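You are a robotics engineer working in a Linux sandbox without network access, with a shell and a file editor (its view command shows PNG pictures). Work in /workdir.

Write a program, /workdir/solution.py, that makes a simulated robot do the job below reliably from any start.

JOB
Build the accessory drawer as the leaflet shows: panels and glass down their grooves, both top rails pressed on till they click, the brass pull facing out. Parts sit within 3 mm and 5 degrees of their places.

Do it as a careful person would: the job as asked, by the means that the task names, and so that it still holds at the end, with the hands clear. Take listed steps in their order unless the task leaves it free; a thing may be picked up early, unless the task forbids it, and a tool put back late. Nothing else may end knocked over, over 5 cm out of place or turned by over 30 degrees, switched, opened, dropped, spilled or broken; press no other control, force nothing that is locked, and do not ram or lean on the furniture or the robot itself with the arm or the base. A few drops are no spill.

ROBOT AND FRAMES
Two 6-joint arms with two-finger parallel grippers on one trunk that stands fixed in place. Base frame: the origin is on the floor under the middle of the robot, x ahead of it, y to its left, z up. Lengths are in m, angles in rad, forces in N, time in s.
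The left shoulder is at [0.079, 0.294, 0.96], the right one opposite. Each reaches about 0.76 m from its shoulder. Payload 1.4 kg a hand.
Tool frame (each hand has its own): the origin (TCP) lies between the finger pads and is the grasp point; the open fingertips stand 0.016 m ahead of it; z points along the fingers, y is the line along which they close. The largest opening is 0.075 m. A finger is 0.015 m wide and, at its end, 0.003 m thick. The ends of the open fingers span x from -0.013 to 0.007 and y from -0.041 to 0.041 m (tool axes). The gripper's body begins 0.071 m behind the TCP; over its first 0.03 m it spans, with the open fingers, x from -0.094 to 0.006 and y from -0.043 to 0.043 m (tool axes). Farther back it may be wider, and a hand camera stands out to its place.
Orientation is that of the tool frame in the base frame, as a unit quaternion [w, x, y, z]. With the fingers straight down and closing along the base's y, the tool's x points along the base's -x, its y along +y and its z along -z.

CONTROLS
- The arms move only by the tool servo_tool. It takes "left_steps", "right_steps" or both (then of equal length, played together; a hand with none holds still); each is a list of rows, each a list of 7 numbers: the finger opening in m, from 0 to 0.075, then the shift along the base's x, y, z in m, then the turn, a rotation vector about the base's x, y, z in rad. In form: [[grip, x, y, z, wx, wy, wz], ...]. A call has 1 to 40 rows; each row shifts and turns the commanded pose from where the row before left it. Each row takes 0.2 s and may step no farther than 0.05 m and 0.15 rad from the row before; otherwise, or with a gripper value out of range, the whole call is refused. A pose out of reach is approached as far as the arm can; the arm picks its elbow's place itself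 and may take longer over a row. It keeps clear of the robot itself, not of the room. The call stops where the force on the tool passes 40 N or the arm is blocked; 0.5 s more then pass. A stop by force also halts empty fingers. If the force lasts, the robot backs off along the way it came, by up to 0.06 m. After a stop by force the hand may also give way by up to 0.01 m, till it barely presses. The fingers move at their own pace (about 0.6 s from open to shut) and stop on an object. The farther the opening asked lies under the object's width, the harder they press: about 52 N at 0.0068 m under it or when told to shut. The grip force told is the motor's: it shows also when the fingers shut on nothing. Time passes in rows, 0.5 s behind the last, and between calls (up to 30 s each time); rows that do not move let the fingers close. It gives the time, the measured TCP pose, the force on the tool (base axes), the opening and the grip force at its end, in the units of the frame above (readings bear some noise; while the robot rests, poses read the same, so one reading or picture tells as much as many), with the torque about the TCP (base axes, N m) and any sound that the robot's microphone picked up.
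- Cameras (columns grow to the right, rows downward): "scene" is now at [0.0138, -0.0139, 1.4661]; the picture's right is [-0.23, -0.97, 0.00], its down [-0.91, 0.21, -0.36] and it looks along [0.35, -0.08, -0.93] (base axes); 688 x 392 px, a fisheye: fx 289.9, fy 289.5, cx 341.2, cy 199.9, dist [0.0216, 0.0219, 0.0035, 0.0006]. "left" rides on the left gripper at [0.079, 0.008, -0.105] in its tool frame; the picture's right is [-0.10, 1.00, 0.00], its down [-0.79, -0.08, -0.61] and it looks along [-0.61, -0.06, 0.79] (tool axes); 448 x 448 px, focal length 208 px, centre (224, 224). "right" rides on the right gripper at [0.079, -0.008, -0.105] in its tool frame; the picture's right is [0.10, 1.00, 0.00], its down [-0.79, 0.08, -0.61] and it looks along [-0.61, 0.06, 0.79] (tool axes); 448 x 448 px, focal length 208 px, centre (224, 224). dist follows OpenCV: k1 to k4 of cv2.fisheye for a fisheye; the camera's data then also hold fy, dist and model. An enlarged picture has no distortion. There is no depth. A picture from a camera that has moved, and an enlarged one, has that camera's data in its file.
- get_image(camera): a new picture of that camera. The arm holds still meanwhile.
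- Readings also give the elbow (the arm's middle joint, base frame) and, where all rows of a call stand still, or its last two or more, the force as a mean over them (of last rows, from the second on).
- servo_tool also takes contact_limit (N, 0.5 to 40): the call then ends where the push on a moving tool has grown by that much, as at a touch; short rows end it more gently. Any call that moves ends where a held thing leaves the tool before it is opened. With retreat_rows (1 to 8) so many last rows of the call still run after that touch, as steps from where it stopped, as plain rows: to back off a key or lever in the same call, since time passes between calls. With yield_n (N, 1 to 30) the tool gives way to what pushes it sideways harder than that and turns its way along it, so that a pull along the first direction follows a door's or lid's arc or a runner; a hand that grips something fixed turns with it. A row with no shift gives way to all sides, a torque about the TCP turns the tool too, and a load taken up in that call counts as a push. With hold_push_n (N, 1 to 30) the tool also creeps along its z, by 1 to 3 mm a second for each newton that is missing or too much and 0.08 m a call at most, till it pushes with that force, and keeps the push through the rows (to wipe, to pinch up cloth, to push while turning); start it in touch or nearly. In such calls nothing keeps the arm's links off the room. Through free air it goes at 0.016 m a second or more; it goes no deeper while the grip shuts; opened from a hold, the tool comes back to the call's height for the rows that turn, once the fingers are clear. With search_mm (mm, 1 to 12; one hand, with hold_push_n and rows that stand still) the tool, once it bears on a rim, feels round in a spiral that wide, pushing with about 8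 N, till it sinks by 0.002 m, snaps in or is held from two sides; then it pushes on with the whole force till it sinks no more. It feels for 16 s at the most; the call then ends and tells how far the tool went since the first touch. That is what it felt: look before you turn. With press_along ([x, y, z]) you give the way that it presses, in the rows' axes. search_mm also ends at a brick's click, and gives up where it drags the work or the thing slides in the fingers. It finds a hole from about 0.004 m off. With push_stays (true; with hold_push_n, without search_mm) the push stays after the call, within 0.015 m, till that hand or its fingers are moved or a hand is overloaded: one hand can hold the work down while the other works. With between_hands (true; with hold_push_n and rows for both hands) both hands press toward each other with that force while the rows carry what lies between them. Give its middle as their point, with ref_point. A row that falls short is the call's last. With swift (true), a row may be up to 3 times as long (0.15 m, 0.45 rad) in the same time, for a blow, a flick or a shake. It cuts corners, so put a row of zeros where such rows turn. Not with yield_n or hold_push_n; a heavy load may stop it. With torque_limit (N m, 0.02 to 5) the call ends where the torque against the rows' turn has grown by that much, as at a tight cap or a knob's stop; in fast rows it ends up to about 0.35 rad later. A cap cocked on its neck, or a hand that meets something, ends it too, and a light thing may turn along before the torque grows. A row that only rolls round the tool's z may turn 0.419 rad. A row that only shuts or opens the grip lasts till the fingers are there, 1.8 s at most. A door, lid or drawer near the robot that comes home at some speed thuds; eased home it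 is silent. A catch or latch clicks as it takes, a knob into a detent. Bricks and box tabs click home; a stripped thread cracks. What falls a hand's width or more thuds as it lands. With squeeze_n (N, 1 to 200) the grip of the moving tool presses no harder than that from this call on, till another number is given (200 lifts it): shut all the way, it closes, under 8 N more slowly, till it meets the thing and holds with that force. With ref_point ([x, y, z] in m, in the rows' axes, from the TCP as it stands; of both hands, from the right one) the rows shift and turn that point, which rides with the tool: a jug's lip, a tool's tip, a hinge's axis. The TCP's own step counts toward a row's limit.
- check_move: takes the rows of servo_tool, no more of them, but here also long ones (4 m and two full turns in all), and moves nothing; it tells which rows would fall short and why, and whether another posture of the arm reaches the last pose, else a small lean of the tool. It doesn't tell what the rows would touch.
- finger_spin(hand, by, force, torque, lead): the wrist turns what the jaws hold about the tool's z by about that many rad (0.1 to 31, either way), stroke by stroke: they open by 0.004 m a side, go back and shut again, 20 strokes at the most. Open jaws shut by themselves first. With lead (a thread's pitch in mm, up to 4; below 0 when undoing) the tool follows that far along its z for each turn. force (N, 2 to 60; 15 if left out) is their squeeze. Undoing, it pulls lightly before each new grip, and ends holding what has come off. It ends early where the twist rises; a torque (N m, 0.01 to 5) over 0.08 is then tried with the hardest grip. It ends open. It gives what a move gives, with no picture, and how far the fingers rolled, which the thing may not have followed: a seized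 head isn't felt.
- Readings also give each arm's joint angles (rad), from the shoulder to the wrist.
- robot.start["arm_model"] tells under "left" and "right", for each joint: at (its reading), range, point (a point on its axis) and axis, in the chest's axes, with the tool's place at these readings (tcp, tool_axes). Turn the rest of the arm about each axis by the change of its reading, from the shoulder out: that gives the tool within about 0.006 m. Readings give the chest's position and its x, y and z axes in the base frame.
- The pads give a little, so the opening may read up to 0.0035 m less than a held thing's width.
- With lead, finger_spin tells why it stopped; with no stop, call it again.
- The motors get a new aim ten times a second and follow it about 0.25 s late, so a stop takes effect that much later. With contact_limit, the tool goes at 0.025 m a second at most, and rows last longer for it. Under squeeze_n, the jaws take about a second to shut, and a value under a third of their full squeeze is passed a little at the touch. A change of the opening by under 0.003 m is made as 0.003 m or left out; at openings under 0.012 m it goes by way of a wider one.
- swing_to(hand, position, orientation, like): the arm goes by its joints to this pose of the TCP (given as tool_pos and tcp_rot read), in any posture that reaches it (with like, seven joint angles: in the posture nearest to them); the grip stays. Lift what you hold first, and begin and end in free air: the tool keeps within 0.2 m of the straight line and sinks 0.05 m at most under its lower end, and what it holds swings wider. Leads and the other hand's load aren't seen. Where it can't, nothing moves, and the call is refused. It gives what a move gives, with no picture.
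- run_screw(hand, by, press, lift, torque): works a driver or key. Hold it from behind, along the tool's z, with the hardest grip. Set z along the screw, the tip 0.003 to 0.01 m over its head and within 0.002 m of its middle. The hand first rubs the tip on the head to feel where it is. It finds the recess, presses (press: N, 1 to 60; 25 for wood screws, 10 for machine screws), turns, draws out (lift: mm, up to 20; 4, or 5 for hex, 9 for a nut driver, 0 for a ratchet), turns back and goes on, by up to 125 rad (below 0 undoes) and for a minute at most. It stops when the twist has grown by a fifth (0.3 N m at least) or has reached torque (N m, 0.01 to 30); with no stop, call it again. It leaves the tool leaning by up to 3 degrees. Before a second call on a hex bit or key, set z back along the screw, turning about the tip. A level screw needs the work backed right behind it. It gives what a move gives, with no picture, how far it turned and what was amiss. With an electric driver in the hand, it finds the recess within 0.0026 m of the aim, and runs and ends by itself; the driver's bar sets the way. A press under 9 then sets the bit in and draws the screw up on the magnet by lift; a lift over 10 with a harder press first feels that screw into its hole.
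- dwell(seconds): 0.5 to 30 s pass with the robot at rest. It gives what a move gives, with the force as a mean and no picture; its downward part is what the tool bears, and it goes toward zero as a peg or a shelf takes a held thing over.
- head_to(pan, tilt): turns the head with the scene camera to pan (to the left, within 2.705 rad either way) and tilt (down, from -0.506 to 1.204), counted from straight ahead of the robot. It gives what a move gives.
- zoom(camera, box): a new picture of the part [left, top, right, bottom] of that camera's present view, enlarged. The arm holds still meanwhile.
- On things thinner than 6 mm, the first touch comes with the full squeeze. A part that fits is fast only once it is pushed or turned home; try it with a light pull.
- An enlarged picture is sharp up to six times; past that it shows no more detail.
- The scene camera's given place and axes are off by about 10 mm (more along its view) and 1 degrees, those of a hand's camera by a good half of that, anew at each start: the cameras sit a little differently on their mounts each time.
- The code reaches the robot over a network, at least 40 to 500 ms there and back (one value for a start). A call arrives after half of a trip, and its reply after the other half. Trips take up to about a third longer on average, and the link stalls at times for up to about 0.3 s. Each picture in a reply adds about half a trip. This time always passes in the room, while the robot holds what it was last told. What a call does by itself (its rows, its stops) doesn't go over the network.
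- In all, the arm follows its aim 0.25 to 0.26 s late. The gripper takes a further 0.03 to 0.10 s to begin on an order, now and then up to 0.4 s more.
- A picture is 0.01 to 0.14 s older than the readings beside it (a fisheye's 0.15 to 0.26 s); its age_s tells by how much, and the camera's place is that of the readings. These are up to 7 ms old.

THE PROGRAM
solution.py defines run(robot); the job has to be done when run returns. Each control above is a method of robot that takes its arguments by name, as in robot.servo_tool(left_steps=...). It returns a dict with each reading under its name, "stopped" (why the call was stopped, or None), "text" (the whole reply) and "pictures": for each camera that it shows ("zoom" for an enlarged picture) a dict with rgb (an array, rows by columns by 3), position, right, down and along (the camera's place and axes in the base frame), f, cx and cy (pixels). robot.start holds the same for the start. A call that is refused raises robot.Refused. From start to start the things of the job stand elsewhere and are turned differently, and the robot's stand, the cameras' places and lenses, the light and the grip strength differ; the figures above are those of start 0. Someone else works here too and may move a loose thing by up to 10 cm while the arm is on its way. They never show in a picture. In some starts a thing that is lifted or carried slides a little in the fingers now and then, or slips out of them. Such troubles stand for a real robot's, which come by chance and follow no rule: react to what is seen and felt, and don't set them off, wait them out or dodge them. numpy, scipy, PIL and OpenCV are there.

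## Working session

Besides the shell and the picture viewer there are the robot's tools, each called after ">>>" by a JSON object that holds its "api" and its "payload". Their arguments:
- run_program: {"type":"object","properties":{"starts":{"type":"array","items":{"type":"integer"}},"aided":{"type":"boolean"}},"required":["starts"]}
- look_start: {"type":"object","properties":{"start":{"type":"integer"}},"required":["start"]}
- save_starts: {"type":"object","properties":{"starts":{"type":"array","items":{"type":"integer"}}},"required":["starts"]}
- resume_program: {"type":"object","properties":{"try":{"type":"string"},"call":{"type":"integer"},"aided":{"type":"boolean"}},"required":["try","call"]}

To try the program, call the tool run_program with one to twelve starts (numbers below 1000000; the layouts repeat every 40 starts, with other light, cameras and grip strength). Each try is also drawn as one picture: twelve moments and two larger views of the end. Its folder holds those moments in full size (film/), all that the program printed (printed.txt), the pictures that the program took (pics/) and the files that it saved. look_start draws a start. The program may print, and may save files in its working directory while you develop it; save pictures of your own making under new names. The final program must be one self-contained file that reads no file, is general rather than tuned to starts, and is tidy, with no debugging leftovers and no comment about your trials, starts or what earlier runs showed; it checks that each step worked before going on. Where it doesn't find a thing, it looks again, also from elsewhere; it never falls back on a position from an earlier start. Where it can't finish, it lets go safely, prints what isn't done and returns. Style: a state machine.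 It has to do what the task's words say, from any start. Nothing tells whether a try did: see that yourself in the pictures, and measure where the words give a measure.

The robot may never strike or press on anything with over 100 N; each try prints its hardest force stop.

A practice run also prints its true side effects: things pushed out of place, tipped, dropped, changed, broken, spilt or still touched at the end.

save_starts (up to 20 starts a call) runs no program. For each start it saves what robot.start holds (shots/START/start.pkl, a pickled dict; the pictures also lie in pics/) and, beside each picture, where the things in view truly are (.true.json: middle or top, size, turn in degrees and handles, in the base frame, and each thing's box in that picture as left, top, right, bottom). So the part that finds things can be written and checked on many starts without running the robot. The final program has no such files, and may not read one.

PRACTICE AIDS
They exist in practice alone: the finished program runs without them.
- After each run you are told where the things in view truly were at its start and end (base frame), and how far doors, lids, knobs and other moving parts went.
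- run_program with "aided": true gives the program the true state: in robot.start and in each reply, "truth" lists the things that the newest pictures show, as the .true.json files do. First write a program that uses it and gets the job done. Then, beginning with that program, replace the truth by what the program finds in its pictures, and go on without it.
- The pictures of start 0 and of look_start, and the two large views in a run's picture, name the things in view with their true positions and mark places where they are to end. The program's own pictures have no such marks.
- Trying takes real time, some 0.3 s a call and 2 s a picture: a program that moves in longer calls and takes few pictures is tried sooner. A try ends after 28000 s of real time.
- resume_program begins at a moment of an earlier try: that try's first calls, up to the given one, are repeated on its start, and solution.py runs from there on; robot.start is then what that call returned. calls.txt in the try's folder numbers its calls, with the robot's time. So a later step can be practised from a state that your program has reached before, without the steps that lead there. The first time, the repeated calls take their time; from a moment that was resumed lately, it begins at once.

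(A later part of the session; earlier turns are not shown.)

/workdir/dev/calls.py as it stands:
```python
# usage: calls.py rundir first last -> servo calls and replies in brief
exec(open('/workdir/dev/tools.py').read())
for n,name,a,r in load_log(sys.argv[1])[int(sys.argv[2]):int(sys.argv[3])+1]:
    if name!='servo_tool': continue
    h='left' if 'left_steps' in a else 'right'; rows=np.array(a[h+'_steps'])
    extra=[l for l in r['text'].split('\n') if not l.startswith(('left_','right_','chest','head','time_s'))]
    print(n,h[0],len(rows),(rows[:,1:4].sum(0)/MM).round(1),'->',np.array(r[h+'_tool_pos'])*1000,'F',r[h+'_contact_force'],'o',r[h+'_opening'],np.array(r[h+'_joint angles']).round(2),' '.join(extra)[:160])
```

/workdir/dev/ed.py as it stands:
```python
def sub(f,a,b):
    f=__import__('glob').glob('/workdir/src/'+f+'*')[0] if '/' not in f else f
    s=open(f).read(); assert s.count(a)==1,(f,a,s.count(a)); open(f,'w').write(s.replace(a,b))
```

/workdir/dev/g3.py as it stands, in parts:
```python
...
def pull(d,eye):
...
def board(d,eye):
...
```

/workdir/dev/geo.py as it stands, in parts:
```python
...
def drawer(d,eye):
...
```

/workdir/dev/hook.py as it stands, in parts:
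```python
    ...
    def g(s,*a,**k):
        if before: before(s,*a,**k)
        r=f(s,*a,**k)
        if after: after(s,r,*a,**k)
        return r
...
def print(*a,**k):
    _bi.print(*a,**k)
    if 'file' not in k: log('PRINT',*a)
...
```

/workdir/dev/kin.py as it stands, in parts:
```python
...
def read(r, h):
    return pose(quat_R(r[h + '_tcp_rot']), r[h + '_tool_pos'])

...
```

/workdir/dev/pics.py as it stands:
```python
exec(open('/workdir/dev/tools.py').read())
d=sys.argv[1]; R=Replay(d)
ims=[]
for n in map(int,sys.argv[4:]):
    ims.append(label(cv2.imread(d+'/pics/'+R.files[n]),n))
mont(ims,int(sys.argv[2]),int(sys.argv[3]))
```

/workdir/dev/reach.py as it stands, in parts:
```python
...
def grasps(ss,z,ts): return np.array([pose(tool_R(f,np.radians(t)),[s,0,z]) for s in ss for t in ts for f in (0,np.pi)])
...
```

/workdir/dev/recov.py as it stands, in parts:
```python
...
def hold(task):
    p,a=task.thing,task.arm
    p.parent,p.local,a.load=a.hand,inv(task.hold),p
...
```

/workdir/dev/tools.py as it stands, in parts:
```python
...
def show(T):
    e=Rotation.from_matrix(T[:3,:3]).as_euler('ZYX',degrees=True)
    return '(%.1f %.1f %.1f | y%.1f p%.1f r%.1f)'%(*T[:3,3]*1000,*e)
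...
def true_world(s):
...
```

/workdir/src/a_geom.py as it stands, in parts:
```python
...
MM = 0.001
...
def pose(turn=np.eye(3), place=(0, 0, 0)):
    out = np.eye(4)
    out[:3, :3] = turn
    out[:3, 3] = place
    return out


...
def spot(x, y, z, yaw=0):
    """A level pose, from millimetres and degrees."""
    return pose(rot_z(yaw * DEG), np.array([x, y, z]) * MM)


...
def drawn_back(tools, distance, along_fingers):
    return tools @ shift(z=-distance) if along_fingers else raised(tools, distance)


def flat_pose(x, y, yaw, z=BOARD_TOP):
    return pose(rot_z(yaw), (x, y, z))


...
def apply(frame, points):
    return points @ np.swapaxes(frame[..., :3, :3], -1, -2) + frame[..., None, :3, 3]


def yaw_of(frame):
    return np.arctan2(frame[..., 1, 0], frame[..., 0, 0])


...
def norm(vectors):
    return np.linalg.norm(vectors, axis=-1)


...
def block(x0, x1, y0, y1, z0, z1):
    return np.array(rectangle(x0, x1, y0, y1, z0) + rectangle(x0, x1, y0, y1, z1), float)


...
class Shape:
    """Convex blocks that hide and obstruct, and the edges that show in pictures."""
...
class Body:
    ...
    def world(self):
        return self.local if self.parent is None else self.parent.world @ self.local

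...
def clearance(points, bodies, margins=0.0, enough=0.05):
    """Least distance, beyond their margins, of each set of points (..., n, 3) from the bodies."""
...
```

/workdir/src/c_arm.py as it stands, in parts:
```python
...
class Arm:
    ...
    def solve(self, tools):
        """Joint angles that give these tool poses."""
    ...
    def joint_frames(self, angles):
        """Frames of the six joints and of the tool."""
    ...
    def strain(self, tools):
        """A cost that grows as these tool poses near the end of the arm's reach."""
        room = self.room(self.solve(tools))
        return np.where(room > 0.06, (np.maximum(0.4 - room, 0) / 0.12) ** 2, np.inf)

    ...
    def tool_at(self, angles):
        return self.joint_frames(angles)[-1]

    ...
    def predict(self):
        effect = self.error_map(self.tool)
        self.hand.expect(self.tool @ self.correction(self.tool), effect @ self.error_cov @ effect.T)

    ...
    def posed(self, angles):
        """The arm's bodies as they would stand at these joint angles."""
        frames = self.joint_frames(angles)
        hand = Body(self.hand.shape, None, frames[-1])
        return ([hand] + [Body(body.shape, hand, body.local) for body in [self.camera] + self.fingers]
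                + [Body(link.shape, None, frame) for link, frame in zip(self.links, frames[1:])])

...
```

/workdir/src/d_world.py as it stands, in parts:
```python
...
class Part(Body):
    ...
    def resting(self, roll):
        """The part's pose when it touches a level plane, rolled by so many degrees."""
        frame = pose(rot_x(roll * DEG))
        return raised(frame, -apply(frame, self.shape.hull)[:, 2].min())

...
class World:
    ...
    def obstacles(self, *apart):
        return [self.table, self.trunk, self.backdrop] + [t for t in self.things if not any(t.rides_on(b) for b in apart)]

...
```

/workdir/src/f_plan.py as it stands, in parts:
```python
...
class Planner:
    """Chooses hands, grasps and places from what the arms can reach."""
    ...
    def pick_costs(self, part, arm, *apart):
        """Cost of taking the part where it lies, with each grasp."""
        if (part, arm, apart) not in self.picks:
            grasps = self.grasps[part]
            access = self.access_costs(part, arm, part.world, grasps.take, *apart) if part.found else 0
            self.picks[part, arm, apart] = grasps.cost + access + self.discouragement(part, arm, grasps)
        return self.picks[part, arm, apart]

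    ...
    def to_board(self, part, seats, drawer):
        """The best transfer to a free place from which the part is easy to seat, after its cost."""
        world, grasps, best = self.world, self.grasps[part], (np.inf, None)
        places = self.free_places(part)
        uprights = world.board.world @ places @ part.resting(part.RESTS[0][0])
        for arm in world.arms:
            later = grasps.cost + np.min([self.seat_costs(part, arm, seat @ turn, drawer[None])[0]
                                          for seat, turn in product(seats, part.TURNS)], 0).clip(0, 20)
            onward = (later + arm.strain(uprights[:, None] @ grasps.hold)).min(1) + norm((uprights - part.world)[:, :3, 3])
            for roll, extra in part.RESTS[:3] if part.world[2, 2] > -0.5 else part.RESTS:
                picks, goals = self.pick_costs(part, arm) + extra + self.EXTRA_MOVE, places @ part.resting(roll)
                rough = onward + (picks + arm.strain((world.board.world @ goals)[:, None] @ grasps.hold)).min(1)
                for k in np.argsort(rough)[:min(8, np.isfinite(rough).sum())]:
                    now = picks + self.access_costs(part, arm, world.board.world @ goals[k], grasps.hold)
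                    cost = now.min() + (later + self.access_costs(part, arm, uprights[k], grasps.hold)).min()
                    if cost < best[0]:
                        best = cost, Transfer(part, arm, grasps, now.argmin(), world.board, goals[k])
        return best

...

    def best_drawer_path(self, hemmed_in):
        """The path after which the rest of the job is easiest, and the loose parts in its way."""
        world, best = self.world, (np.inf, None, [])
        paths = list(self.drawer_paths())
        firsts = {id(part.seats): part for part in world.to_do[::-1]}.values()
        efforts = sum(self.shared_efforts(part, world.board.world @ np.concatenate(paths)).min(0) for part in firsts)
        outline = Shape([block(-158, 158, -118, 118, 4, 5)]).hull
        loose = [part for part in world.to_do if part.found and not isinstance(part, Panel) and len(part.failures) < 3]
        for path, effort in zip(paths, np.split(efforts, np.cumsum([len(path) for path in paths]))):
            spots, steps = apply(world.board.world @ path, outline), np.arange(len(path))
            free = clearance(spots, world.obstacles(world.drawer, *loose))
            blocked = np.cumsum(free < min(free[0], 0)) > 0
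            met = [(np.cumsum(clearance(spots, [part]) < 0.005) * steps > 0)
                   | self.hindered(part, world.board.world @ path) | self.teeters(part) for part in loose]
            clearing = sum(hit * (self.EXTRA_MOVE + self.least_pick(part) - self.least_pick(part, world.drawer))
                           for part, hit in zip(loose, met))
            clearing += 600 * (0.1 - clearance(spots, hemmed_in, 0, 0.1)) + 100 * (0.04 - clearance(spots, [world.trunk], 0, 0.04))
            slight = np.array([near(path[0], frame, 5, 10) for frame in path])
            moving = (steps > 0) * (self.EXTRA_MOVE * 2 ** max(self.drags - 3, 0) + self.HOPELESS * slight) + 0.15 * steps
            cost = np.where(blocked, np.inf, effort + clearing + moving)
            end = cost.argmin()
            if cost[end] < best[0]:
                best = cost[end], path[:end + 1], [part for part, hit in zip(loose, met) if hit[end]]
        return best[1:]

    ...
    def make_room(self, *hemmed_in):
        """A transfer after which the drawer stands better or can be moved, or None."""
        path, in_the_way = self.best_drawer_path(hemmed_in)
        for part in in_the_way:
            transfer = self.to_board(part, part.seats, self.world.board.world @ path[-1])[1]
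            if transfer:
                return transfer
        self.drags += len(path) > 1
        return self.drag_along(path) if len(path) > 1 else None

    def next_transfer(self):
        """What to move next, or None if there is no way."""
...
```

```bash
cd /workdir && export OMP_NUM_THREADS=1; sed -n 36,72p runs/046_start161/dbg.txt | grep -v "s [A-Z_]*$" | cut -c1-170; sed -n '133,$p' runs/046_start161/dbg.txt | grep -E "^TASK|PRINT|best brass" | awk '!s[$2$3$4$5$6]++' | cut -c1-150 | head -40; python dev/calls.py runs/046_start161 50 56 | cut -c1-330; python dev/pics.py runs/046_start161 4 380 51 52 57 58 110 153 156 177
```

```text
   grip 0.0477
   48 obs l[1.1 -2.4 -2.3|-1.6 -14.3 -2.6] M 83/92/83 T 70/91/46 d[1.0 -0.1 0.4|-0.2 0.6 0.3]
   53 obs l[-1.5 -3.9 -2.8|-4.5 -2.8 3.1] M 92/85/83 T 75/92/47 d[0.1 -0.1 0.2|-0.0 -0.0 0.3]
PRINT lay_down: the left arm was stopped: stopped in row 6 (left hand): the arm was blocked (hand on something outside); the commanded pose is now the measured one
   grip 0.0477
   60 best drawer floor 0.87 (480.8 -58.0 748.0 | y-86.5 p-0.0 r0.0)
   63 obs l[-1.4 -3.7 -2.6|-4.6 -2.8 3.3] M 85/85/80 T 79/93/07 d[0.0 -0.1 0.0|-0.0 -0.0 0.2]
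   67 obsn l[-1.3 -3.5 -2.6|-5.1 -2.7 3.0] M 81/90/80 T 78/90/01 d[0.2 -0.0 -0.0|0.0 0.0 0.0]
PRINT lay_down: the left arm was stopped: stopped in row 6 (left hand): the arm was blocked (hand on something outside); the commanded pose is now the measured one
   grip 0.0477
   74 best drawer floor 0.87 (480.8 -58.0 748.0 | y-86.5 p-0.0 r0.0)
   77 obsn l[-1.3 -3.6 -2.6|-4.7 -2.6 3.0] M 83/85/80 T 78/90/01 d[-0.1 -0.1 -0.0|-0.0 -0.0 0.0]
   81 obs l[-1.2 -3.8 -2.6|-4.7 -2.5 3.1] M 77/89/81 T 81/91/06 d[0.0 -0.0 -0.0|0.0 0.0 0.0]
PRINT lay_down: the left arm was stopped: stopped in row 6 (left hand): the arm was blocked (hand on something outside); the commanded pose is now the measured one
   grip 0.0477
   88 best drawer floor 0.87 (480.8 -58.0 748.0 | y-86.5 p-0.0 r0.0)
   91 obsn l[-1.3 -3.6 -2.6|-4.8 -2.3 3.4] M 85/84/80 T 75/90/01 d[-0.1 -0.1 0.0|0.0 -0.0 0.0]
   95 obs l[-0.1 -3.2 -2.6|-2.8 -14.6 0.0] M 88/88/86 T 77/84/62 d[0.2 -0.1 -0.0|0.0 0.0 -0.3]
   grip 0.0627
   177 best brass pull 0.77 (235.0 -59.0 774.0 | y58.9 p-2.7 r-98.7)
   177 best brass pull 0.78 (235.0 -59.0 774.1 | y58.9 p-2.7 r-98.7)
   178 best brass pull 0.92 (240.0 -61.0 756.4 | y59.1 p-2.8 r-97.3)
   178 best brass pull 0.88 (239.9 -60.9 756.3 | y58.8 p-3.0 r-98.3)
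   179 best brass pull 0.84 (236.8 -59.3 757.5 | y-121.1 p2.9 r30.7)
   180 best brass pull 0.66 (504.5 54.5 756.5 | y148.8 p-1.0 r4.7)
   181 best brass pull 0.70 (310.1 21.2 755.7 | y-121.5 p1.2 r-1.8)
TASK back panel right to drawer floor take (-3.9 0.0 23.0 | y180.0 p14.0 r180.0) goal (0.0 99.0 51.6 | y180.0 p0.0 r0.0) ()
   230 best brass pull 0.79 (234.5 -58.7 776.4 | y58.9 p-2.8 r-98.8)
   231 best brass pull 0.93 (240.0 -61.0 756.4 | y59.1 p-2.8 r-97.4)
   231 best brass pull 0.89 (239.9 -60.9 756.3 | y58.8 p-3.0 r-98.4)
   232 best brass pull 0.62 (354.6 -175.9 757.8 | y148.2 p0.3 r-1.5)
   232 best brass pull 0.62 (354.7 -176.0 757.8 | y148.2 p0.4 r-1.5)
   233 best brass pull 0.40 (227.7 570.1 757.9 | y-97.4 p-0.4 r11.5)
   233 best brass pull 0.43 (227.8 570.1 757.9 | y83.0 p0.5 r-11.6)
   234 best brass pull 0.63 (504.4 54.5 756.5 | y148.8 p-1.0 r4.7)
TASK first side panel left to drawer floor take (-20.7 0.0 23.1 | y180.0 p21.0 r180.0) goal (139.0 0.0 51.6 | y90.0 p0.0 r0.0) ()
   338 best brass pull 0.77 (234.5 -58.7 776.5 | y58.9 p-2.7 r-98.8)
   339 best brass pull 0.81 (236.8 -59.1 757.9 | y-121.2 p2.7 r30.7)
   339 best brass pull 0.82 (236.8 -59.1 757.8 | y-121.2 p2.8 r30.7)
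   340 best brass pull 0.85 (236.7 -59.3 757.6 | y-121.1 p2.9 r30.5)
   341 best brass pull 0.62 (504.9 54.1 756.7 | y148.8 p-1.0 r4.8)
   341 best brass pull 0.61 (504.9 54.1 756.7 | y148.7 p-1.0 r4.8)
   342 best brass pull 0.53 (226.2 570.1 757.7 | y-90.7 p-1.1 r3.0)
TASK second side panel left to drawer floor take (-3.9 0.0 23.0 | y180.0 p14.0 r180.0) goal (-139.0 0.0 51.6 | y90.0 p0.0 r0.0) ()
   393 best brass pull 0.79 (236.8 -59.6 768.3 | y58.8 p-2.8 r-98.6)
   393 best brass pull 0.78 (236.7 -59.6 768.4 | y58.8 p-2.8 r-98.5)
   395 best brass pull 0.72 (353.5 91.1 756.4 | y-121.5 p1.2 r-2.1)
   395 best brass pull 0.71 (353.5 91.1 756.3 | y-121.6 p1.3 r-2.2)
   396 best brass pull 0.86 (236.7 -59.3 757.6 | y-121.2 p2.9 r30.2)
   397 best brass pull 0.51 (550.7 411.0 762.3 | y0.9 p-0.9 r21.6)
   397 best brass pull 0.52 (550.9 411.0 762.4 | y0.9 p-0.9 r21.8)
TASK glass pane right to drawer floor take (-1.9 0.0 22.6 | y180.0 p7.0 r180.0) goal (0.0 -99.0 51.6 | y180.0 p0.0 r0.0) ()
   443 best brass pull 0.78 (234.3 -58.6 776.9 | y58.8 p-2.8 r-98.7)
   443 best brass pull 0.76 (234.3 -58.6 777.0 | y58.9 p-2.8 r-98.6)
   444 best brass pull 0.80 (236.7 -59.0 758.1 | y-120.9 p3.2 r29.8)
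   444 best brass pull 0.81 (236.7 -59.0 758.0 | y-121.1 p3.2 r29.8)
   445 best brass pull 0.50 (230.3 569.3 758.7 | y-90.9 p-0.7 r0.3)
   445 best brass pull 0.49 (230.3 569.4 758.7 | y-90.5 p-0.7 r0.1)
   446 best brass pull 0.83 (236.6 -59.3 757.6 | y-121.0 p2.8 r29.4)
50 l 21 [  1.1 239.4   9.9] -> [334.6 263.4 808.7] F [-5.1, 1.3, 0.6] o 0.0477 [0.1  0.76 0.   1.64 1.15 1.54 0.07] left joints allow a turn about the tool's z of: [2.094, -2.094]
54 l 7 [-10.3  -9.  -24.7] -> [330.1 255.5 797.3] F [-1.8, 1.1, 8.7] o 0.0477 [0.11 0.78 0.   1.66 1.12 1.5  0.06] left joints allow a turn about the tool's z of: [2.094, -2.094]
55 l 6 [ -5.8  -0.9 -21.4] -> [331.2 256.2 799. ] F [0.4, -0.1, -0.3] o 0.0477 [0.11 0.78 0.   1.65 1.12 1.5  0.06] left joints allow a turn about the tool's z of: [2.094, -2.094] stops so far: 1 stopped in row 6 (left hand): the arm was blocked (hand on something outside); t
56 l 2 [0. 0. 0.] -> [332.6 256.1 797.5] F [0.9, -1.1, -0.6] o 0.0477 [0.11 0.78 0.   1.65 1.11 1.5  0.06] left joints allow a turn about the tool's z of: [2.094, -2.094] stops so far: 1Traceback (most recent call last):
  File "/workdir/dev/pics.py", line 5, in <module>
    ims.append(label(cv2.imread(d+'/pics/'+R.files[n]),n))
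                                           ~~~~~~~^^^
KeyError: 57
```

View /tmp/a.png

```text
The path /tmp/a.png does not exist. Please provide a valid path.
```

```bash
cd /workdir && export OMP_NUM_THREADS=1 && python dev/pics.py runs/046_start161 4 380 51 52 53 61 110 153 156 178; grep -E "^TASK|PRINT|best brass" runs/046_start161/dbg.txt | tail -22 | cut -c1-150; grep -n "def board_shape" -A22 src/a_geom.py; grep -n "def table_shape" -A6 src/a_geom.py
```

```text
   789 best brass pull 0.89 (235.9 -58.4 752.9 | y-121.2 p2.7 r89.7)
   790 best brass pull 0.76 (237.0 -59.3 757.2 | y-120.9 p3.1 r31.6)
   790 best brass pull 0.76 (237.0 -59.3 757.2 | y-121.0 p3.1 r31.6)
   791 best brass pull 0.53 (230.3 569.3 758.8 | y-90.5 p-0.8 r0.4)
   791 best brass pull 0.50 (230.3 569.3 758.8 | y-90.3 p-0.8 r0.3)
   792 best brass pull 0.22 (592.7 254.7 757.1 | y82.4 p0.3 r4.8)
   792 best brass pull 0.20 (592.8 254.7 757.1 | y82.5 p0.3 r4.8)
   793 best brass pull 0.50 (545.4 411.8 759.7 | y0.3 p-2.0 r28.6)
   793 best brass pull 0.50 (545.4 411.8 759.7 | y0.4 p-2.0 r28.5)
PRINT plan: no hand can bring the brass pull to its place
   797 best brass pull 0.89 (235.9 -58.4 752.9 | y-121.2 p2.8 r89.7)
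   797 best brass pull 0.89 (235.9 -58.4 752.8 | y-121.2 p2.7 r89.7)
   798 best brass pull 0.89 (235.3 -58.2 755.0 | y-120.9 p3.0 r89.8)
   798 best brass pull 0.89 (235.4 -58.2 754.8 | y-121.1 p2.9 r89.8)
   799 best brass pull 0.52 (230.2 569.4 758.7 | y-90.9 p-0.5 r0.8)
   799 best brass pull 0.51 (230.3 569.3 758.7 | y-90.4 p-0.5 r0.6)
   800 best brass pull 0.36 (600.9 257.7 765.6 | y89.2 p2.2 r9.5)
   800 best brass pull 0.35 (600.9 257.8 765.6 | y89.5 p2.2 r9.7)
   801 best brass pull 0.51 (545.9 412.5 759.4 | y0.6 p-1.4 r21.6)
   801 best brass pull 0.50 (546.0 412.5 759.5 | y0.6 p-1.4 r21.8)
PRINT plan: no hand can bring the brass pull to its place
PRINT Not done: brass pull.
219:def board_shape():
220-    fittings = [block(-278, -222, -138, -134, 0, 16)]
221-    for x, half, places in ((215, 2, (-90, 90)), (280, 4, (-90, 90)), (-215, 4, (-30, 90)), (-280, 4, (-30, 90))):
222-        fittings += [block(x + s * (half + 0.8), x + s * (half + 6.6), y - 7.8, y + 7.8, 0, RACK_TOP)
223-                     for y in places for s in (-1, 1)]
224-    fittings += [block(x - 19.8, x + 19.8, y - 6.8, y + 6.8, 0, 8) for x in (-355, 355) for y in (-60, 60)]
225-    lines = loop(rectangle(-437.5, 437.5, -167.5, 167.5, 0.2)) + [line for b in fittings for line in block_lines(b)]
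226-    return Shape([block(-440, 440, -170, 170, -8, 0)] + fittings, lines, coarse=50)
227-
228-
229-def table_shape():
230-    return Shape([block(140, 1200, -1200, 1200, 600, 740)], coarse=500)
231-
232-
233-def trunk_shape():
234-    return Shape([block(-200, 150, -430, 430, 600, 872), block(-100, 70, -80, 80, 872, 1130)], coarse=500)
235-
236-
237-def backdrop_shape():
238-    """The clothes and the leaflet behind the board."""
239-    return Shape([block(-500, 500, 195, 600, -8, 87), block(190, 700, 225, 600, -8, 260)], coarse=500)
240-
241-
229:def table_shape():
230-    return Shape([block(140, 1200, -1200, 1200, 600, 740)], coarse=500)
231-
232-
233-def trunk_shape():
234-    return Shape([block(-200, 150, -430, 430, 600, 872), block(-100, 70, -80, 80, 872, 1130)], coarse=500)
235-
```

View /tmp/a.png

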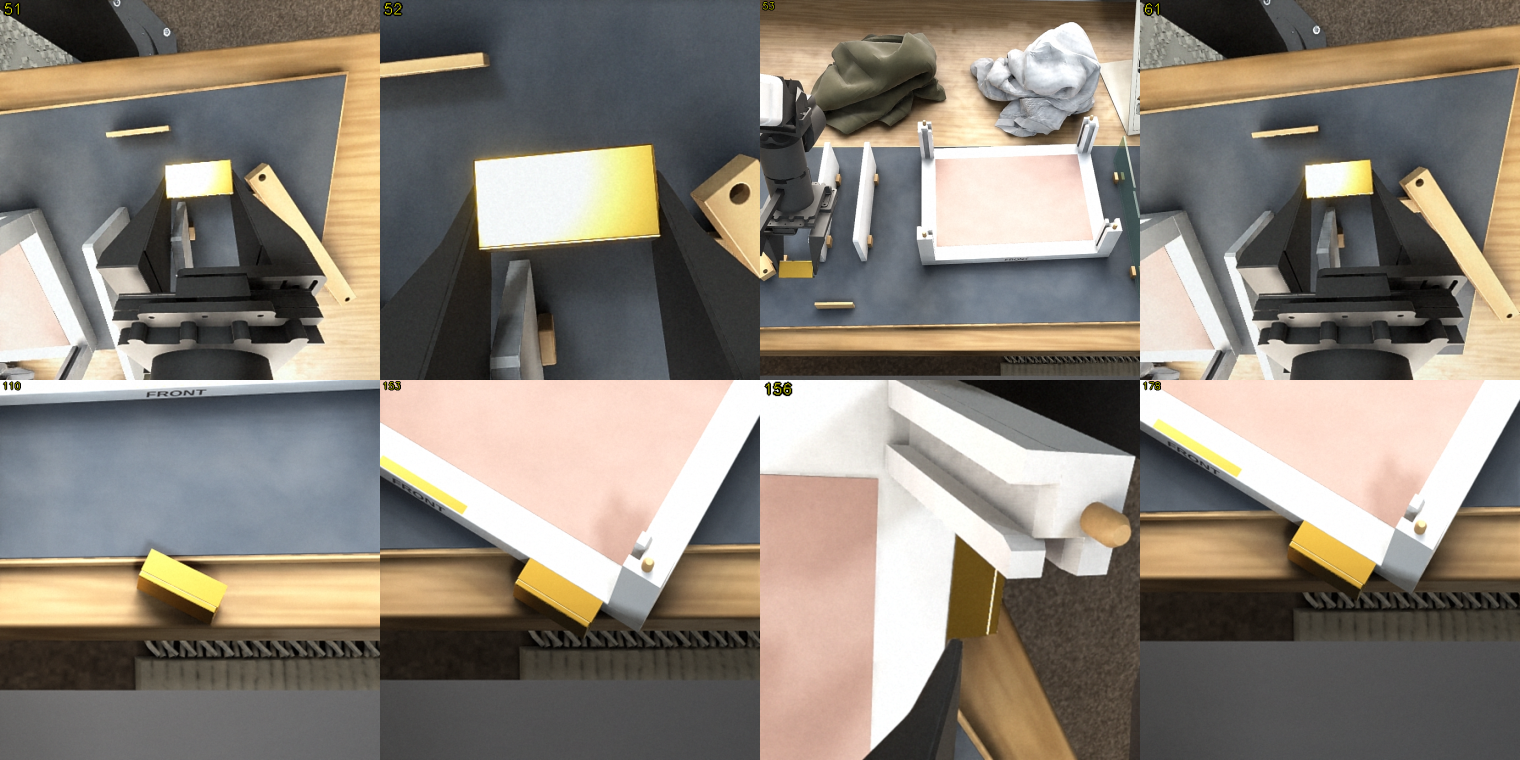

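```bash
cd /workdir && export OMP_NUM_THREADS=1 && sed -n '/^class Shape/,/^def drawer_shape/p' src/a_geom.py | head -60; sed -n '/^def hand_shape/,/^class Body/p' src/a_geom.py; sed -n '/^def clearance/,/^$/p' src/a_geom.py; sed -n '/    def strain/,/^$/p' src/c_arm.py; sed -n 1,48p src/c_arm.py
```

```text
class Shape:
    """Convex blocks that hide and obstruct, and the edges that show in pictures."""
    FACES = np.array([(0, 1, 2), (4, 5, 6), (0, 1, 5), (1, 2, 6), (2, 3, 7), (3, 0, 4)])

    def __init__(self, blocks, lines=(), tint=None, clear=False, coarse=8):
        self.corners = np.array(blocks, float) * MM
        a, b, c = np.moveaxis(self.corners[:, self.FACES], 2, 0)
        normal = np.cross(b - a, c - a)
        outward = np.sign((normal * (a - self.corners.mean(1, keepdims=True))).sum(2))
        normal *= (outward / norm(normal))[..., None]
        self.planes = np.concatenate([normal, -(normal * a).sum(2, keepdims=True)], 2)
        self.points, self.tangents, self.rank = points_along(lines, 1)
        every = self.corners.reshape(-1, 3)
        ribs = points_along([line for b in blocks for line in block_lines(b)], coarse)[0]
        self.hull = np.unique(np.vstack([ribs, every]).round(4), axis=0)
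        self.half = every.max(0)
        self.box = block(*np.c_[every.min(0), every.max(0)].ravel())
        self.tint = tint
        self.clear = clear


GREEN = np.array([-60.0, 60.0, 0.0])
AMBER = np.array([15.0, 0.0, -15.0])
DARK = np.array([-15.0, -15.0, -15.0])
FLOOR_TOP, POST_TOP, PIN_TOP, PANEL_HALF, NOTCH, RACK_TOP = 16, 88, 97, 35.6, 6, 13.6
HOLES = (-104, 104)


def post_parts(groove):
    """Blocks and lines of a corner post, measured inward from the drawer's corner."""
    side, lead, mouth = 4.4, 1.5, POST_TOP - 5
    blocks = [block(9, 13, 4, 8, POST_TOP, PIN_TOP)]
    for extra, top in ((0, mouth), (lead, POST_TOP)):
        a, b = side + extra, groove + extra
        blocks += [block(0, 16.4 - extra, 0, 16.4 - extra, 1, top), block(0, 22, 0, 11 - b, 1, top),
                   block(0, 11 - a, 0, 22, 1, top), block(11 + a, 22, 11 + b, 22, 1, top)]
    a, b, core = side + lead, groove + lead, 16.4 - lead
    outline = [(0, 0), (22, 0), (22, 11 - b), (core, 11 - b), (core, core), (11 - a, core), (11 - a, 22), (0, 22)]
    lines = loop([(x, y, POST_TOP) for x, y in outline]) + loop(rectangle(11 + a, 22, 11 + b, 22, POST_TOP))
    lines += [((x, y, FLOOR_TOP), (x, y, POST_TOP)) for x in (0, 22) for y in (0, 22)]
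    for s in (-1, 1):
        lines += [((22, 11 + s * groove, FLOOR_TOP), (22, 11 + s * groove, mouth)),
                  ((11 + s * side, 22, FLOOR_TOP), (11 + s * side, 22, mouth))]
    return np.array(blocks), np.array(lines, float)


def drawer_shape():
def clearance(points, bodies, margins=0.0, enough=0.05):
    """Least distance, beyond their margins, of each set of points (..., n, 3) from the bodies."""
    flat = points.reshape(-1, 3).astype(np.float32)
    least = np.full(len(flat), enough, np.float32)
    for body in bodies:
        box = body.box
        close = np.flatnonzero(((flat > box.min(0) - enough) & (flat < box.max(0) + enough)).all(1))
        if len(close):
            spots = flat[close].T
            found = least[close]
            for planes in body.planes.astype(np.float32):
                found = np.minimum(found, (planes[:, :3] @ spots + planes[:, 3:]).max(0))
            least[close] = found
    return (least.reshape(points.shape[:-1]) - margins).min(-1)

    def strain(self, tools):
        """A cost that grows as these tool poses near the end of the arm's reach."""
        room = self.room(self.solve(tools))
        return np.where(room > 0.06, (np.maximum(0.4 - room, 0) / 0.12) ** 2, np.inf)

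# ---------------------------------------------------------------- arms

class Arm:
    """Kinematics of one arm, and how its true pose differs from its readings."""
    JOINTS = [0, 1, 3, 4, 5, 6]
    STIFFNESS = np.array([80, 80, 80, 10, 10, 10])
    DRIFT = spread(0.7, 2.0)

    def __init__(self, name, start):
        self.name = name
        self.side = 1 if name == 'left' else -1
        self.measure_links(start['arm_model'][name], np.array(start['chest position']))
        self.hand = Body(palm_shape())
        self.fingers = [Body(finger_shape(s), self.hand) for s in (1, -1)]
        self.lens = start['pictures'][name]
        self.camera = Body(Shape([block(-12, 12, -12, 12, -26, -2)], coarse=12), self.hand)
        self.camera.expect(inv(self.told(start)) @ told_pose(self.lens), spread(0.5, [4, 4, 8]))
        sizes = zip(self.lengths / MM, (45, 38, 40), (45, 38, 90))
        self.links = [Body(Shape([block(-back, half, -half, half, -30, length + 35)], coarse=40))
                      for length, half, back in sizes]
        self.bodies = [self.hand, self.camera] + self.fingers + self.links
        self.error = np.zeros(24)
        self.error_cov = np.diag(np.r_[(np.array([0.5, 0.6, 0.6, 1.5, 1.5, 2.0]) * DEG) ** 2,
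                                       np.diag(spread([0.2, 0.2, 0.8], [7, 7, 1.5])), np.diag(spread(1.5, 3)), np.diag(self.DRIFT)])
        self.angles = self.solve(self.told(start))
        self.load = None
        self.grip = WIDEST
        self.update(start)
        self.aim = self.tool

    def measure_links(self, model, chest):
        points, axes = np.array(model['point']) + chest, np.array(model['axis'])
        tool = pose(np.array(model['tool_axes']).T, model['tcp'] + chest)
        wrist = points[6] + axes[6] * ((points[5] - points[6]) @ axes[6])
        self.base = np.r_[points[0, :2], points[1, 2]]
        self.shoulder = norm(points[1, :2] - points[0, :2])
        self.lengths = norm(np.diff([points[1], points[3], points[4], wrist], axis=0))
        self.wrist = apply(inv(tool), wrist[None])[0]
        angles = self.solve(tool)
        signs = np.sign((axes[self.JOINTS] * self.jacobian(angles)[:3].T).sum(1))
        room = (np.array(model['range']) - np.array(model['at'])[:, None])[self.JOINTS]
        self.limits = np.sort(angles[:, None] + signs[:, None] * room, 1)
        self.limits[2, 0] = 0.3

    def told(self, reading):
        w, x, y, z = reading[self.name + '_tcp_rot']
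        return pose(Rotation.from_quat([x, y, z, w]).as_matrix(), reading[self.name + '_tool_pos'])
```

```bash
cd /workdir && export OMP_NUM_THREADS=1 && sed -n '/^def palm_shape/,/^class Body/p' src/a_geom.py; cat > /tmp/t.py <<'E'
exec(open('dev/tools.py').read())
w=true_world(1); arm=w.arms[0]; P=Planner(w); pull=w.parts[-1]; g=P.grasps[pull]
print('board',show(w.board.world),'limits',arm.limits.round(2).tolist(), len(arm.hull(0.03)))
want=pose(Rotation.from_euler('ZYX',[90,-42,180],degrees=True).as_matrix(),(0,-0.008,0.0089))
k=np.argmin([norm((t-want).ravel()) for t in g.take])
goal=w.board.world@pose(Rotation.from_euler('ZYX',[180,0,-22],degrees=True).as_matrix(),(-0.29,-0.105,0.013))
tool=goal@g.hold[k]; print(show(tool))
hull=apply(tool,arm.hull(0.048)); print('hand pts vs obstacles',[(getattr(b,'name','?'),round(float(clearance(hull,[b]))*1000)) for b in w.obstacles(pull)])
B=arm.posed(arm.solve(tool))[:4]
print('panel pts vs hand',[[round(float(clearance(p.hull,[b]))*1000) for b in B] for p in w.parts[1:3]])
# end state
for yaw,roll,xyz in ((-121.2,89.7,(.236,-.0584,.753)),(63.5,-99,(.252,-.066,.7586))):
  w=true_world(1); P=Planner(w); pull=w.parts[-1]; g=P.grasps[pull]
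  pull.local=pose(Rotation.from_euler('ZYX',[yaw,0,roll],degrees=True).as_matrix(),xyz)
  for arm in w.arms:
    tools=pull.world@g.take; e=g.width>0.04
    s=arm.strain(tools); s2=arm.strain(drawn_back(tools,0.04,False))
    c=P.pick_costs(pull,arm)
    ok=np.isfinite(s)
    print(arm.name,'reach',ok.sum(),'endwise',(ok&e).sum(),'finite',np.isfinite(c).sum(),c.min())
    for k in np.flatnonzero(ok&e)[::2]:
        h=apply(tools[k],arm.hull(g.opening[k]))
        print('   ',show(tools[k]),'%.1f %.1f'%(s[k],c[k]),[round(float(clearance(h,[b]))*1000) for b in (w.table,w.trunk,w.board,w.drawer,pull)])
E
python /tmp/t.py | cut -c1-150 | head -70
```

```text
def palm_shape():
    return Shape([block(-100, 7, -50, 50, -94, -65), block(-72, -16, -28, 28, -195, -94),
                  block(-16, 82, -14, 14, -128, -117)], coarse=20)


class Body:
board (432.1 -34.0 748.0 | y-89.0 p0.0 r0.0) limits [[-3.02, 2.58], [-1.54, 2.06], [0.3, 2.81], [-1.3, 1.78], [-1.54, 1.54], [-2.06, 2.06]] 494
(326.2 254.2 772.3 | y-179.0 p-20.0 r-180.0)
hand pts vs obstacles [('?', 16), ('?', 50), ('?', 50), ('?', 8), ('drawer floor', 50), ('back panel', 50), ('first side panel', 21), ('second side pa
panel pts vs hand [[21, 50, 50, 6], [-14, 50, 44, 23]]
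left reach 27 endwise 16 finite 3 9.915691155136937
    (239.2 -60.4 764.4 | y148.8 p-18.3 r180.0) 2.0 12.5 [8, 36, 2, 21, 7]
    (237.1 -59.1 764.9 | y148.8 p-6.3 r180.0) 0.0 25.3 [9, 15, 3, 41, 7]
    (235.0 -57.8 764.9 | y148.8 p5.7 r180.0) 0.0 inf [9, -6, 4, 50, 7]
    (232.9 -56.5 764.4 | y148.8 p17.7 r180.0) 0.0 inf [8, -30, 3, 50, 7]
    (230.9 -55.3 763.4 | y148.8 p29.7 r180.0) 0.0 inf [7, -48, 4, 50, 7]
    (229.2 -54.3 762.0 | y148.8 p41.7 r180.0) 0.0 inf [6, -56, 5, 50, 7]
    (227.7 -53.4 760.1 | y148.8 p53.7 r180.0) 0.0 inf [6, -60, 6, 50, 7]
    (226.6 -52.7 757.9 | y148.8 p65.7 r180.0) 0.0 inf [6, -60, 6, 50, 7]
right reach 83 endwise 41 finite 6 8.0
    (245.8 -64.3 756.6 | y148.8 p-72.3 r180.0) 6.9 inf [-62, 50, -4, -8, 7]
    (244.9 -63.8 758.9 | y148.8 p-60.3 r180.0) 0.0 inf [-41, 50, -3, -7, 7]
    (243.7 -63.0 761.0 | y148.8 p-48.3 r180.0) 0.0 inf [-17, 50, -4, -7, 7]
    (242.1 -62.1 762.7 | y148.8 p-36.3 r-180.0) 0.0 inf [7, 50, 0, -5, 7]
    (241.2 -61.5 763.4 | y148.8 p-30.3 r180.0) 0.0 inf [7, 50, 3, 0, 7]
    (240.2 -61.0 763.9 | y148.8 p-24.3 r-180.0) 0.0 8.0 [7, 41, 2, 9, 7]
    (239.2 -60.4 764.4 | y148.8 p-18.3 r180.0) 0.0 8.0 [8, 30, 2, 21, 7]
    (238.2 -59.7 764.7 | y148.8 p-12.3 r180.0) 0.0 16.6 [8, 20, 2, 32, 7]
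    (237.1 -59.1 764.9 | y148.8 p-6.3 r180.0) 0.0 47.8 [9, 8, 3, 41, 7]
    (236.1 -58.4 765.0 | y148.8 p-0.3 r180.0) 0.0 inf [9, -3, 4, 49, 7]
    (235.0 -57.8 764.9 | y148.8 p5.7 r180.0) 0.0 inf [9, -13, 4, 50, 7]
    (233.9 -57.1 764.8 | y148.8 p11.7 r180.0) 0.0 inf [8, -21, 4, 50, 7]
    (232.9 -56.5 764.4 | y148.8 p17.7 r180.0) 0.0 inf [8, -30, 3, 50, 7]
    (231.9 -55.9 764.0 | y148.8 p23.7 r180.0) 0.0 inf [7, -45, 4, 50, 7]
    (230.9 -55.3 763.4 | y148.8 p29.7 r180.0) 0.0 inf [7, -56, 4, 50, 7]
    (230.0 -54.8 762.7 | y148.8 p35.7 r180.0) 0.5 inf [6, -61, 5, 50, 7]
    (229.2 -54.3 762.0 | y148.8 p41.7 r180.0) 2.2 inf [6, -64, 5, 50, 7]
    (228.4 -53.8 761.1 | y148.8 p47.7 r180.0) 5.4 inf [6, -66, 6, 50, 7]
    (227.7 -53.4 760.1 | y-31.2 p-53.7 r180.0) 0.0 inf [-28, -79, 5, 50, 7]
    (226.6 -52.7 757.9 | y-31.2 p-65.7 r180.0) 0.0 inf [-41, -103, 5, 50, 7]
    (226.0 -52.3 755.6 | y-31.2 p-77.7 r180.0) 5.1 inf [-55, -115, 5, 50, 7]
left reach 16 endwise 16 finite 3 8.254716833617287
    (241.6 -60.8 761.7 | y153.5 p75.0 r-180.0) 3.1 inf [-4, -51, 4, 50, 7]
    (242.4 -61.2 764.0 | y153.5 p63.0 r180.0) 0.0 inf [4, -51, 4, 50, 7]
    (243.7 -61.8 766.2 | y153.5 p51.0 r180.0) 0.0 inf [12, -49, 4, 50, 7]
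    (245.2 -62.6 767.9 | y153.5 p39.0 r180.0) 0.0 inf [12, -45, 4, 50, 7]
    (247.1 -63.6 769.3 | y153.5 p27.0 r180.0) 0.0 inf [12, -36, 4, 50, 7]
    (249.2 -64.6 770.2 | y153.5 p15.0 r180.0) 0.0 inf [13, -16, 5, 50, 7]
    (251.4 -65.7 770.6 | y153.5 p3.0 r180.0) 0.0 inf [14, 7, 6, 50, 7]
    (253.7 -66.8 770.5 | y153.5 p-9.0 r180.0) 0.0 8.3 [14, 29, 6, 39, 7]
right reach 40 endwise 40 finite 8 8.0
    (241.4 -60.7 760.5 | y-26.5 p-81.0 r-180.0) 3.1 inf [-64, -104, 0, 50, 7]
    (242.0 -61.0 762.9 | y-26.5 p-69.0 r180.0) 0.0 inf [-49, -106, 2, 50, 7]
    (243.0 -61.5 765.1 | y-26.5 p-57.0 r180.0) 0.0 inf [-29, -75, 4, 50, 7]
    (243.7 -61.8 766.2 | y-26.5 p-51.0 r180.0) 0.0 inf [-17, -66, 4, 50, 7]
    (244.4 -62.2 767.1 | y-26.5 p-45.0 r180.0) 0.0 inf [-5, -51, 4, 50, 7]
    (245.2 -62.6 767.9 | y-26.5 p-39.0 r180.0) 0.0 inf [8, -50, 5, 50, 7]
    (246.2 -63.1 768.7 | y-26.5 p-33.0 r180.0) 0.0 inf [13, -47, 5, 50, 7]
    (247.1 -63.6 769.3 | y-26.5 p-27.0 r180.0) 0.0 inf [13, -43, 5, 50, 7]
    (248.2 -64.1 769.8 | y-26.5 p-21.0 r180.0) 0.0 inf [13, -38, 5, 50, 7]
    (249.2 -64.6 770.2 | y-26.5 p-15.0 r180.0) 0.0 inf [14, -31, 6, 50, 7]
    (250.3 -65.2 770.5 | y-26.5 p-9.0 r180.0) 0.0 inf [14, -24, 6, 50, 7]
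    (251.4 -65.7 770.6 | y-26.5 p-3.0 r180.0) 0.0 inf [15, -16, 7, 50, 7]
    (252.6 -66.3 770.6 | y-26.5 p3.0 r180.0) 0.0 inf [14, -9, 6, 50, 7]
    (253.7 -66.8 770.5 | y-26.5 p9.0 r180.0) 0.5 inf [14, -2, 6, 50, 7]
    (254.8 -67.4 770.2 | y-26.5 p15.0 r180.0) 1.7 51.1 [13, 6, 5, 50, 7]
    (255.8 -67.9 769.8 | y-26.5 p21.0 r180.0) 3.6 28.4 [13, 15, 5, 50, 7]
    (256.9 -68.4 769.3 | y-26.5 p27.0 r180.0) 6.5 19.2 [12, 24, 4, 50, 7]
    (257.8 -68.9 768.7 | y153.5 p-33.0 r180.0) 0.0 inf [13, 50, 5, -3, 7]
    (259.6 -69.8 767.1 | y153.5 p-45.0 r180.0) 0.0 inf [-5, 50, -4, -6, 7]
    (261.0 -70.5 765.1 | y153.5 p-57.0 r180.0) 1.1 inf [-29, 50, -4, -8, 7]
```

```bash
cd /workdir && export OMP_NUM_THREADS=1 && python - <<'E'
exec(open('dev/ed.py').read())
sub('a_', '''    return Shape([block(-100, 7, -50, 50, -94, -65), block(-72, -16, -28, 28, -195, -94),
                  block(-16, 82, -14, 14, -128, -117)], coarse=20)
''', '''    """The gripper's body, with points across its underside, between which no panel fits."""
    shape = Shape([block(-100, 7, -50, 50, -94, -65), block(-72, -16, -28, 28, -195, -94),
                   block(-16, 82, -14, 14, -128, -117)], coarse=20)
    shape.hull = np.vstack([shape.hull, np.array(list(product(range(-100, 0, 16), range(-32, 33, 16), [-65]))) * MM])
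    return shape
''')
sub('f_', "part.RESTS[:3] if part.world[2, 2] > -0.5 else part.RESTS", "part.RESTS[:3] if part.world[2, 2] > 0.5 else part.RESTS")
sub('f_', "def best_drawer_path(self, hemmed_in):", "def best_drawer_path(self, loose, hemmed_in):")
sub('f_', '''        loose = [part for part in world.to_do if part.found and not isinstance(part, Panel) and len(part.failures) < 3]
''', '')
sub('f_', '''        path, in_the_way = self.best_drawer_path(hemmed_in)
        for part in in_the_way:
            transfer = self.to_board(part, part.seats, self.world.board.world @ path[-1])[1]
            if transfer:
                return transfer
''', '''        loose = [part for part in self.world.to_do if part.found and not isinstance(part, Panel) and len(part.failures) < 3]
        path, in_the_way = self.best_drawer_path(loose, hemmed_in)
        while in_the_way:
            part = in_the_way[0]
            transfer = self.to_board(part, part.seats, self.world.board.world @ path[-1])[1]
            if transfer:
                return transfer
            loose.remove(part)
            path, in_the_way = self.best_drawer_path(loose, hemmed_in)
''')
E
cat > /tmp/t.py <<'E'
exec(open('dev/tools.py').read())
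def T(t): return t and '%s %s take %s goal %s'%(t.thing.name,t.arm.name,show(t.take),show(t.goal if t.goal.ndim==2 else t.goal[-1]))
for yaw,roll,xyz in ((-121.2,89.7,(.236,-.0584,.753)),(63.5,-99,(.252,-.066,.7586)),(60.8,-33.8,(.2604,-.0708,.7542))):
  w=true_world(1); P=Planner(w); pull=w.parts[-1]
  pull.local=pose(Rotation.from_euler('ZYX',[yaw,0,roll],degrees=True).as_matrix(),xyz)
  t=P.next_transfer(); print(T(t))
  if t.thing is pull:
    pull.local=w.board.world@t.goal; P.picks={}; c,t=P.to_board(pull,pull.seats,w.drawer.world); print('   then %.1f'%c,T(t))
E
python /tmp/t.py; cat dev/simplan.py
```

```text
brass pull left take (-0.0 11.7 -2.5 | y90.0 p-78.0 r-0.0) goal (-290.0 -105.0 14.4 | y0.0 p0.0 r105.0)
   then 33.9 brass pull left take (-0.0 11.7 2.5 | y-90.0 p-78.0 r-180.0) goal (-350.0 -135.0 11.4 | y90.0 p0.0 r38.0)
brass pull left take (-0.0 -11.4 -3.7 | y-90.0 p-72.0 r0.0) goal (-290.0 -105.0 14.7 | y-180.0 p0.0 r-108.0)
   then 39.0 brass pull left take (-0.0 -12.0 0.0 | y-90.0 p-90.0 r0.0) goal (-320.0 -105.0 14.7 | y-180.0 p0.0 r-108.0)
brass pull right take (-0.0 -8.9 8.0 | y90.0 p-48.0 r180.0) goal (350.0 -135.0 13.0 | y180.0 p0.0 r-22.0)
   then 6.3 brass pull right take (-1.9 0.0 15.6 | y-0.0 p-7.0 r180.0) goal (350.0 -135.0 8.3 | y180.0 p0.0 r16.0)
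# plans the whole job on the true layouts, teleporting things
exec(open('/workdir/dev/tools.py').read())
for s in [int(a) for a in sys.argv[1:]] or range(40):
    w=true_world(s); w.head.local=pose(place=(0.02,0,1.47)); P=Planner(w); out=[]; t=time.time()
    for a in w.arms:
        a.tool=a.tool_at(a.rest_angles); a.predict()
        for l,f in zip(a.links,a.joint_frames(a.rest_angles)[1:]): l.local=f
    while w.to_do and len(out)<14:
        T=P.next_transfer()
        if T is None: out.append('FAIL '+w.to_do[0].name); break
        lean=np.degrees(np.arcsin(-T.hold[2,0])); tag=T.arm.name[0].upper()
        if T.thing is w.drawer:
            out.append('DRAG%s %.0f>%.0f,y%.0f(l%.0f)'%(tag,yaw_of(T.goal[0])/DEG,yaw_of(T.goal[-1])/DEG,T.goal[-1][1,3]/MM,lean)); w.drawer.local=w.board.world@T.goal[-1]
        elif T.base is w.board:
            out.append('STAGE%s %s(%.1f)'%(tag,T.thing.name[-4:],P.pick_costs(T.thing,T.arm)[T.index])); T.thing.local=w.board.world@T.goal
        else:
            c=P.pick_costs(T.thing,T.arm)[T.index]+P.seat_costs(T.thing,T.arm,T.goal,w.drawer.world[None])[0,T.index]
            for f,sg in zip(T.arm.fingers,(1,-1)): f.local=shift(y=sg*T.width/2)
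            lo=next(P.lookouts(T),None)
            out.append('%s%.1f/%s'%(tag,c,'NO' if lo is None else '%.0f'%(100*norm((lo@w.other(T.arm).camera.local-T.over_goal(0))[:2,3])))); T.thing.parent=w.drawer; T.thing.local=T.goal; T.thing.done=True; T.thing.found=True
    print(s,' '.join(out),'%.0fs'%(time.time()-t),flush=True)/tmp/t.py:8: UserWarning: Gimbal lock detected. Setting third angle to zero since it is not possible to uniquely determine all angles.
  pull.local=w.board.world@t.goal; P.picks={}; c,t=P.to_board(pull,pull.seats,w.drawer.world); print('   then %.1f'%c,T(t))
```

```bash
cd /workdir && export OMP_NUM_THREADS=1 && cat > dev/pullsim.py <<'E'
# end stage: the pull lies anywhere, on its side or upside down; count the planner's moves till it is seated
exec(open('/workdir/dev/tools.py').read())
import warnings; warnings.simplefilter('ignore')
for s in range(int(sys.argv[1]),int(sys.argv[2])):
    rng=np.random.default_rng(s)
    w=true_world(s%40); w.head.local=pose(place=(0.02,0,1.47)); P=Planner(w); out=[]; t=time.time()
    for a in w.arms:
        a.tool=a.tool_at(a.rest_angles); a.predict()
        for l,f in zip(a.links,a.joint_frames(a.rest_angles)[1:]): l.local=f
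    w.drawer.local=w.board.world@spot(0,-25,0,rng.choice([-36,-36,0,42,-66])); P.drags=1
    for p,k in zip(w.parts[:6],(0,0,1,0,0,1)): p.parent,p.local,p.done,p.found=w.drawer,p.seats[k],True,True
    pull=w.parts[-1]
    while True:
        roll=rng.choice([90,-95,180]); x,y=rng.uniform(-420,420),rng.uniform(-200,120)
        pull.local=w.board.world@spot(x,y,-8*(y<-170),rng.uniform(0,360))@pull.resting(roll)
        if clearance(pull.hull,w.obstacles(pull))>-0.0005: break
    while w.to_do and len(out)<8:
        T=P.next_transfer()
        if T is None: out.append('FAIL'); break
        tag=T.arm.name[0].upper()
        if T.thing is w.drawer: out.append('DRAG'); w.drawer.local=w.board.world@T.goal[-1]
        elif T.base is w.board:
            r=np.degrees(np.arctan2(T.goal[2,1],T.goal[2,2])); out.append('%s%.0f'%(tag,r))
            pull.local=w.board.world@flat_pose(*T.goal[:2,3],yaw_of(T.goal),0)@pull.resting(16 if abs(r)<60 else 90 if r>0 else -95)
        else: out.append('seat'+tag); pull.done=True
    print(s,'(%.0f %.0f r%d)'%(x,y,roll),' '.join(out),'%.0fs'%(time.time()-t),flush=True)
E
python dev/pullsim.py 0 24 > /tmp/o1 & python dev/pullsim.py 24 48 > /tmp/o2; wait; paste /tmp/o1 /tmp/o2 | column -t -s$'\t'
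```

```text
bash: column: command not found
```

```bash
cd /workdir && paste /tmp/o1 /tmp/o2
```

```text
0 (-193 -187 r-95) L-22 seatL 8s	24 (-272 6 r90) L38 seatL 6s
1 (378 -154 r-95) R-22 seatR 6s	25 (-420 -131 r90) L16 seatL 7s
2 (192 -140 r-95) DRAG DRAG R-108 R-22 seatR 11s	26 (340 -123 r90) R105 R16 seatR 12s
3 (-221 56 r90) L38 seatL 5s	27 (-156 -161 r180) L-108 R-108 R-22 seatR 17s
4 (-104 57 r-95) L-22 seatL 7s	28 (-143 80 r90) L105 L16 seatL 11s
5 (259 -35 r180) R105 R38 seatR 10s	29 (-403 -74 r-95) L-22 seatL 7s
6 (151 -161 r180) R105 R38 seatR 7s	30 (309 -96 r90) R16 seatR 7s
7 (314 -198 r90) R38 seatR 5s	31 (-363 15 r180) L-108 L-22 seatL 9s
8 (409 -98 r90) R16 seatR 6s	32 (397 109 r-95) FAIL 1s
9 (-179 -7 r180) L105 L38 seatL 10s	33 (-250 -35 r-95) L-22 seatL 7s
10 (-246 65 r180) FAIL 1s	34 (313 -122 r90) R38 seatR 7s
11 (377 -1 r90) R38 seatR 5s	35 (-419 -55 r90) L16 seatL 6s
12 (375 -139 r90) R16 seatR 7s	36 (132 99 r90) R16 seatR 7s
13 (375 -4 r90) R16 seatR 6s	37 (-266 -165 r90) L16 seatL 7s
14 (-395 96 r90) L16 seatL 6s	38 (-210 31 r-95) L-108 L-22 seatL 11s
15 (-297 30 r-95) L-22 seatL 5s	39 (245 -152 r180) R105 R38 seatR 10s
16 (-58 -170 r-95) R-22 seatR 10s	40 (-276 -155 r90) L38 seatL 5s
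17 (-285 -22 r180) L-108 L-22 seatL 11s	41 (225 -160 r180) R-108 R-108 R-108 R-22 seatR 25s
18 (342 84 r-95) R-108 R-108 R-108 R-108 R-108 R-108 R-108 R-108 22s	42 (400 44 r90) R16 seatR 7s
19 (358 -112 r-95) R-22 seatR 5s	43 (-231 41 r-95) L-22 seatL 7s
20 (-360 -168 r90) L105 L16 seatL 15s	44 (-203 -70 r90) DRAG R38 seatR 7s
21 (404 -65 r90) R16 seatR 6s	45 (235 55 r-95) R-22 seatR 7s
22 (410 73 r90) R16 seatR 6s	46 (-355 -113 r180) R-108 R-22 seatR 9s
23 (119 -159 r180) L105 L105 L38 seatL 16s	47 (213 -51 r180) R105 R105 R105 R105 R105 R105 R105 R105 37s
```

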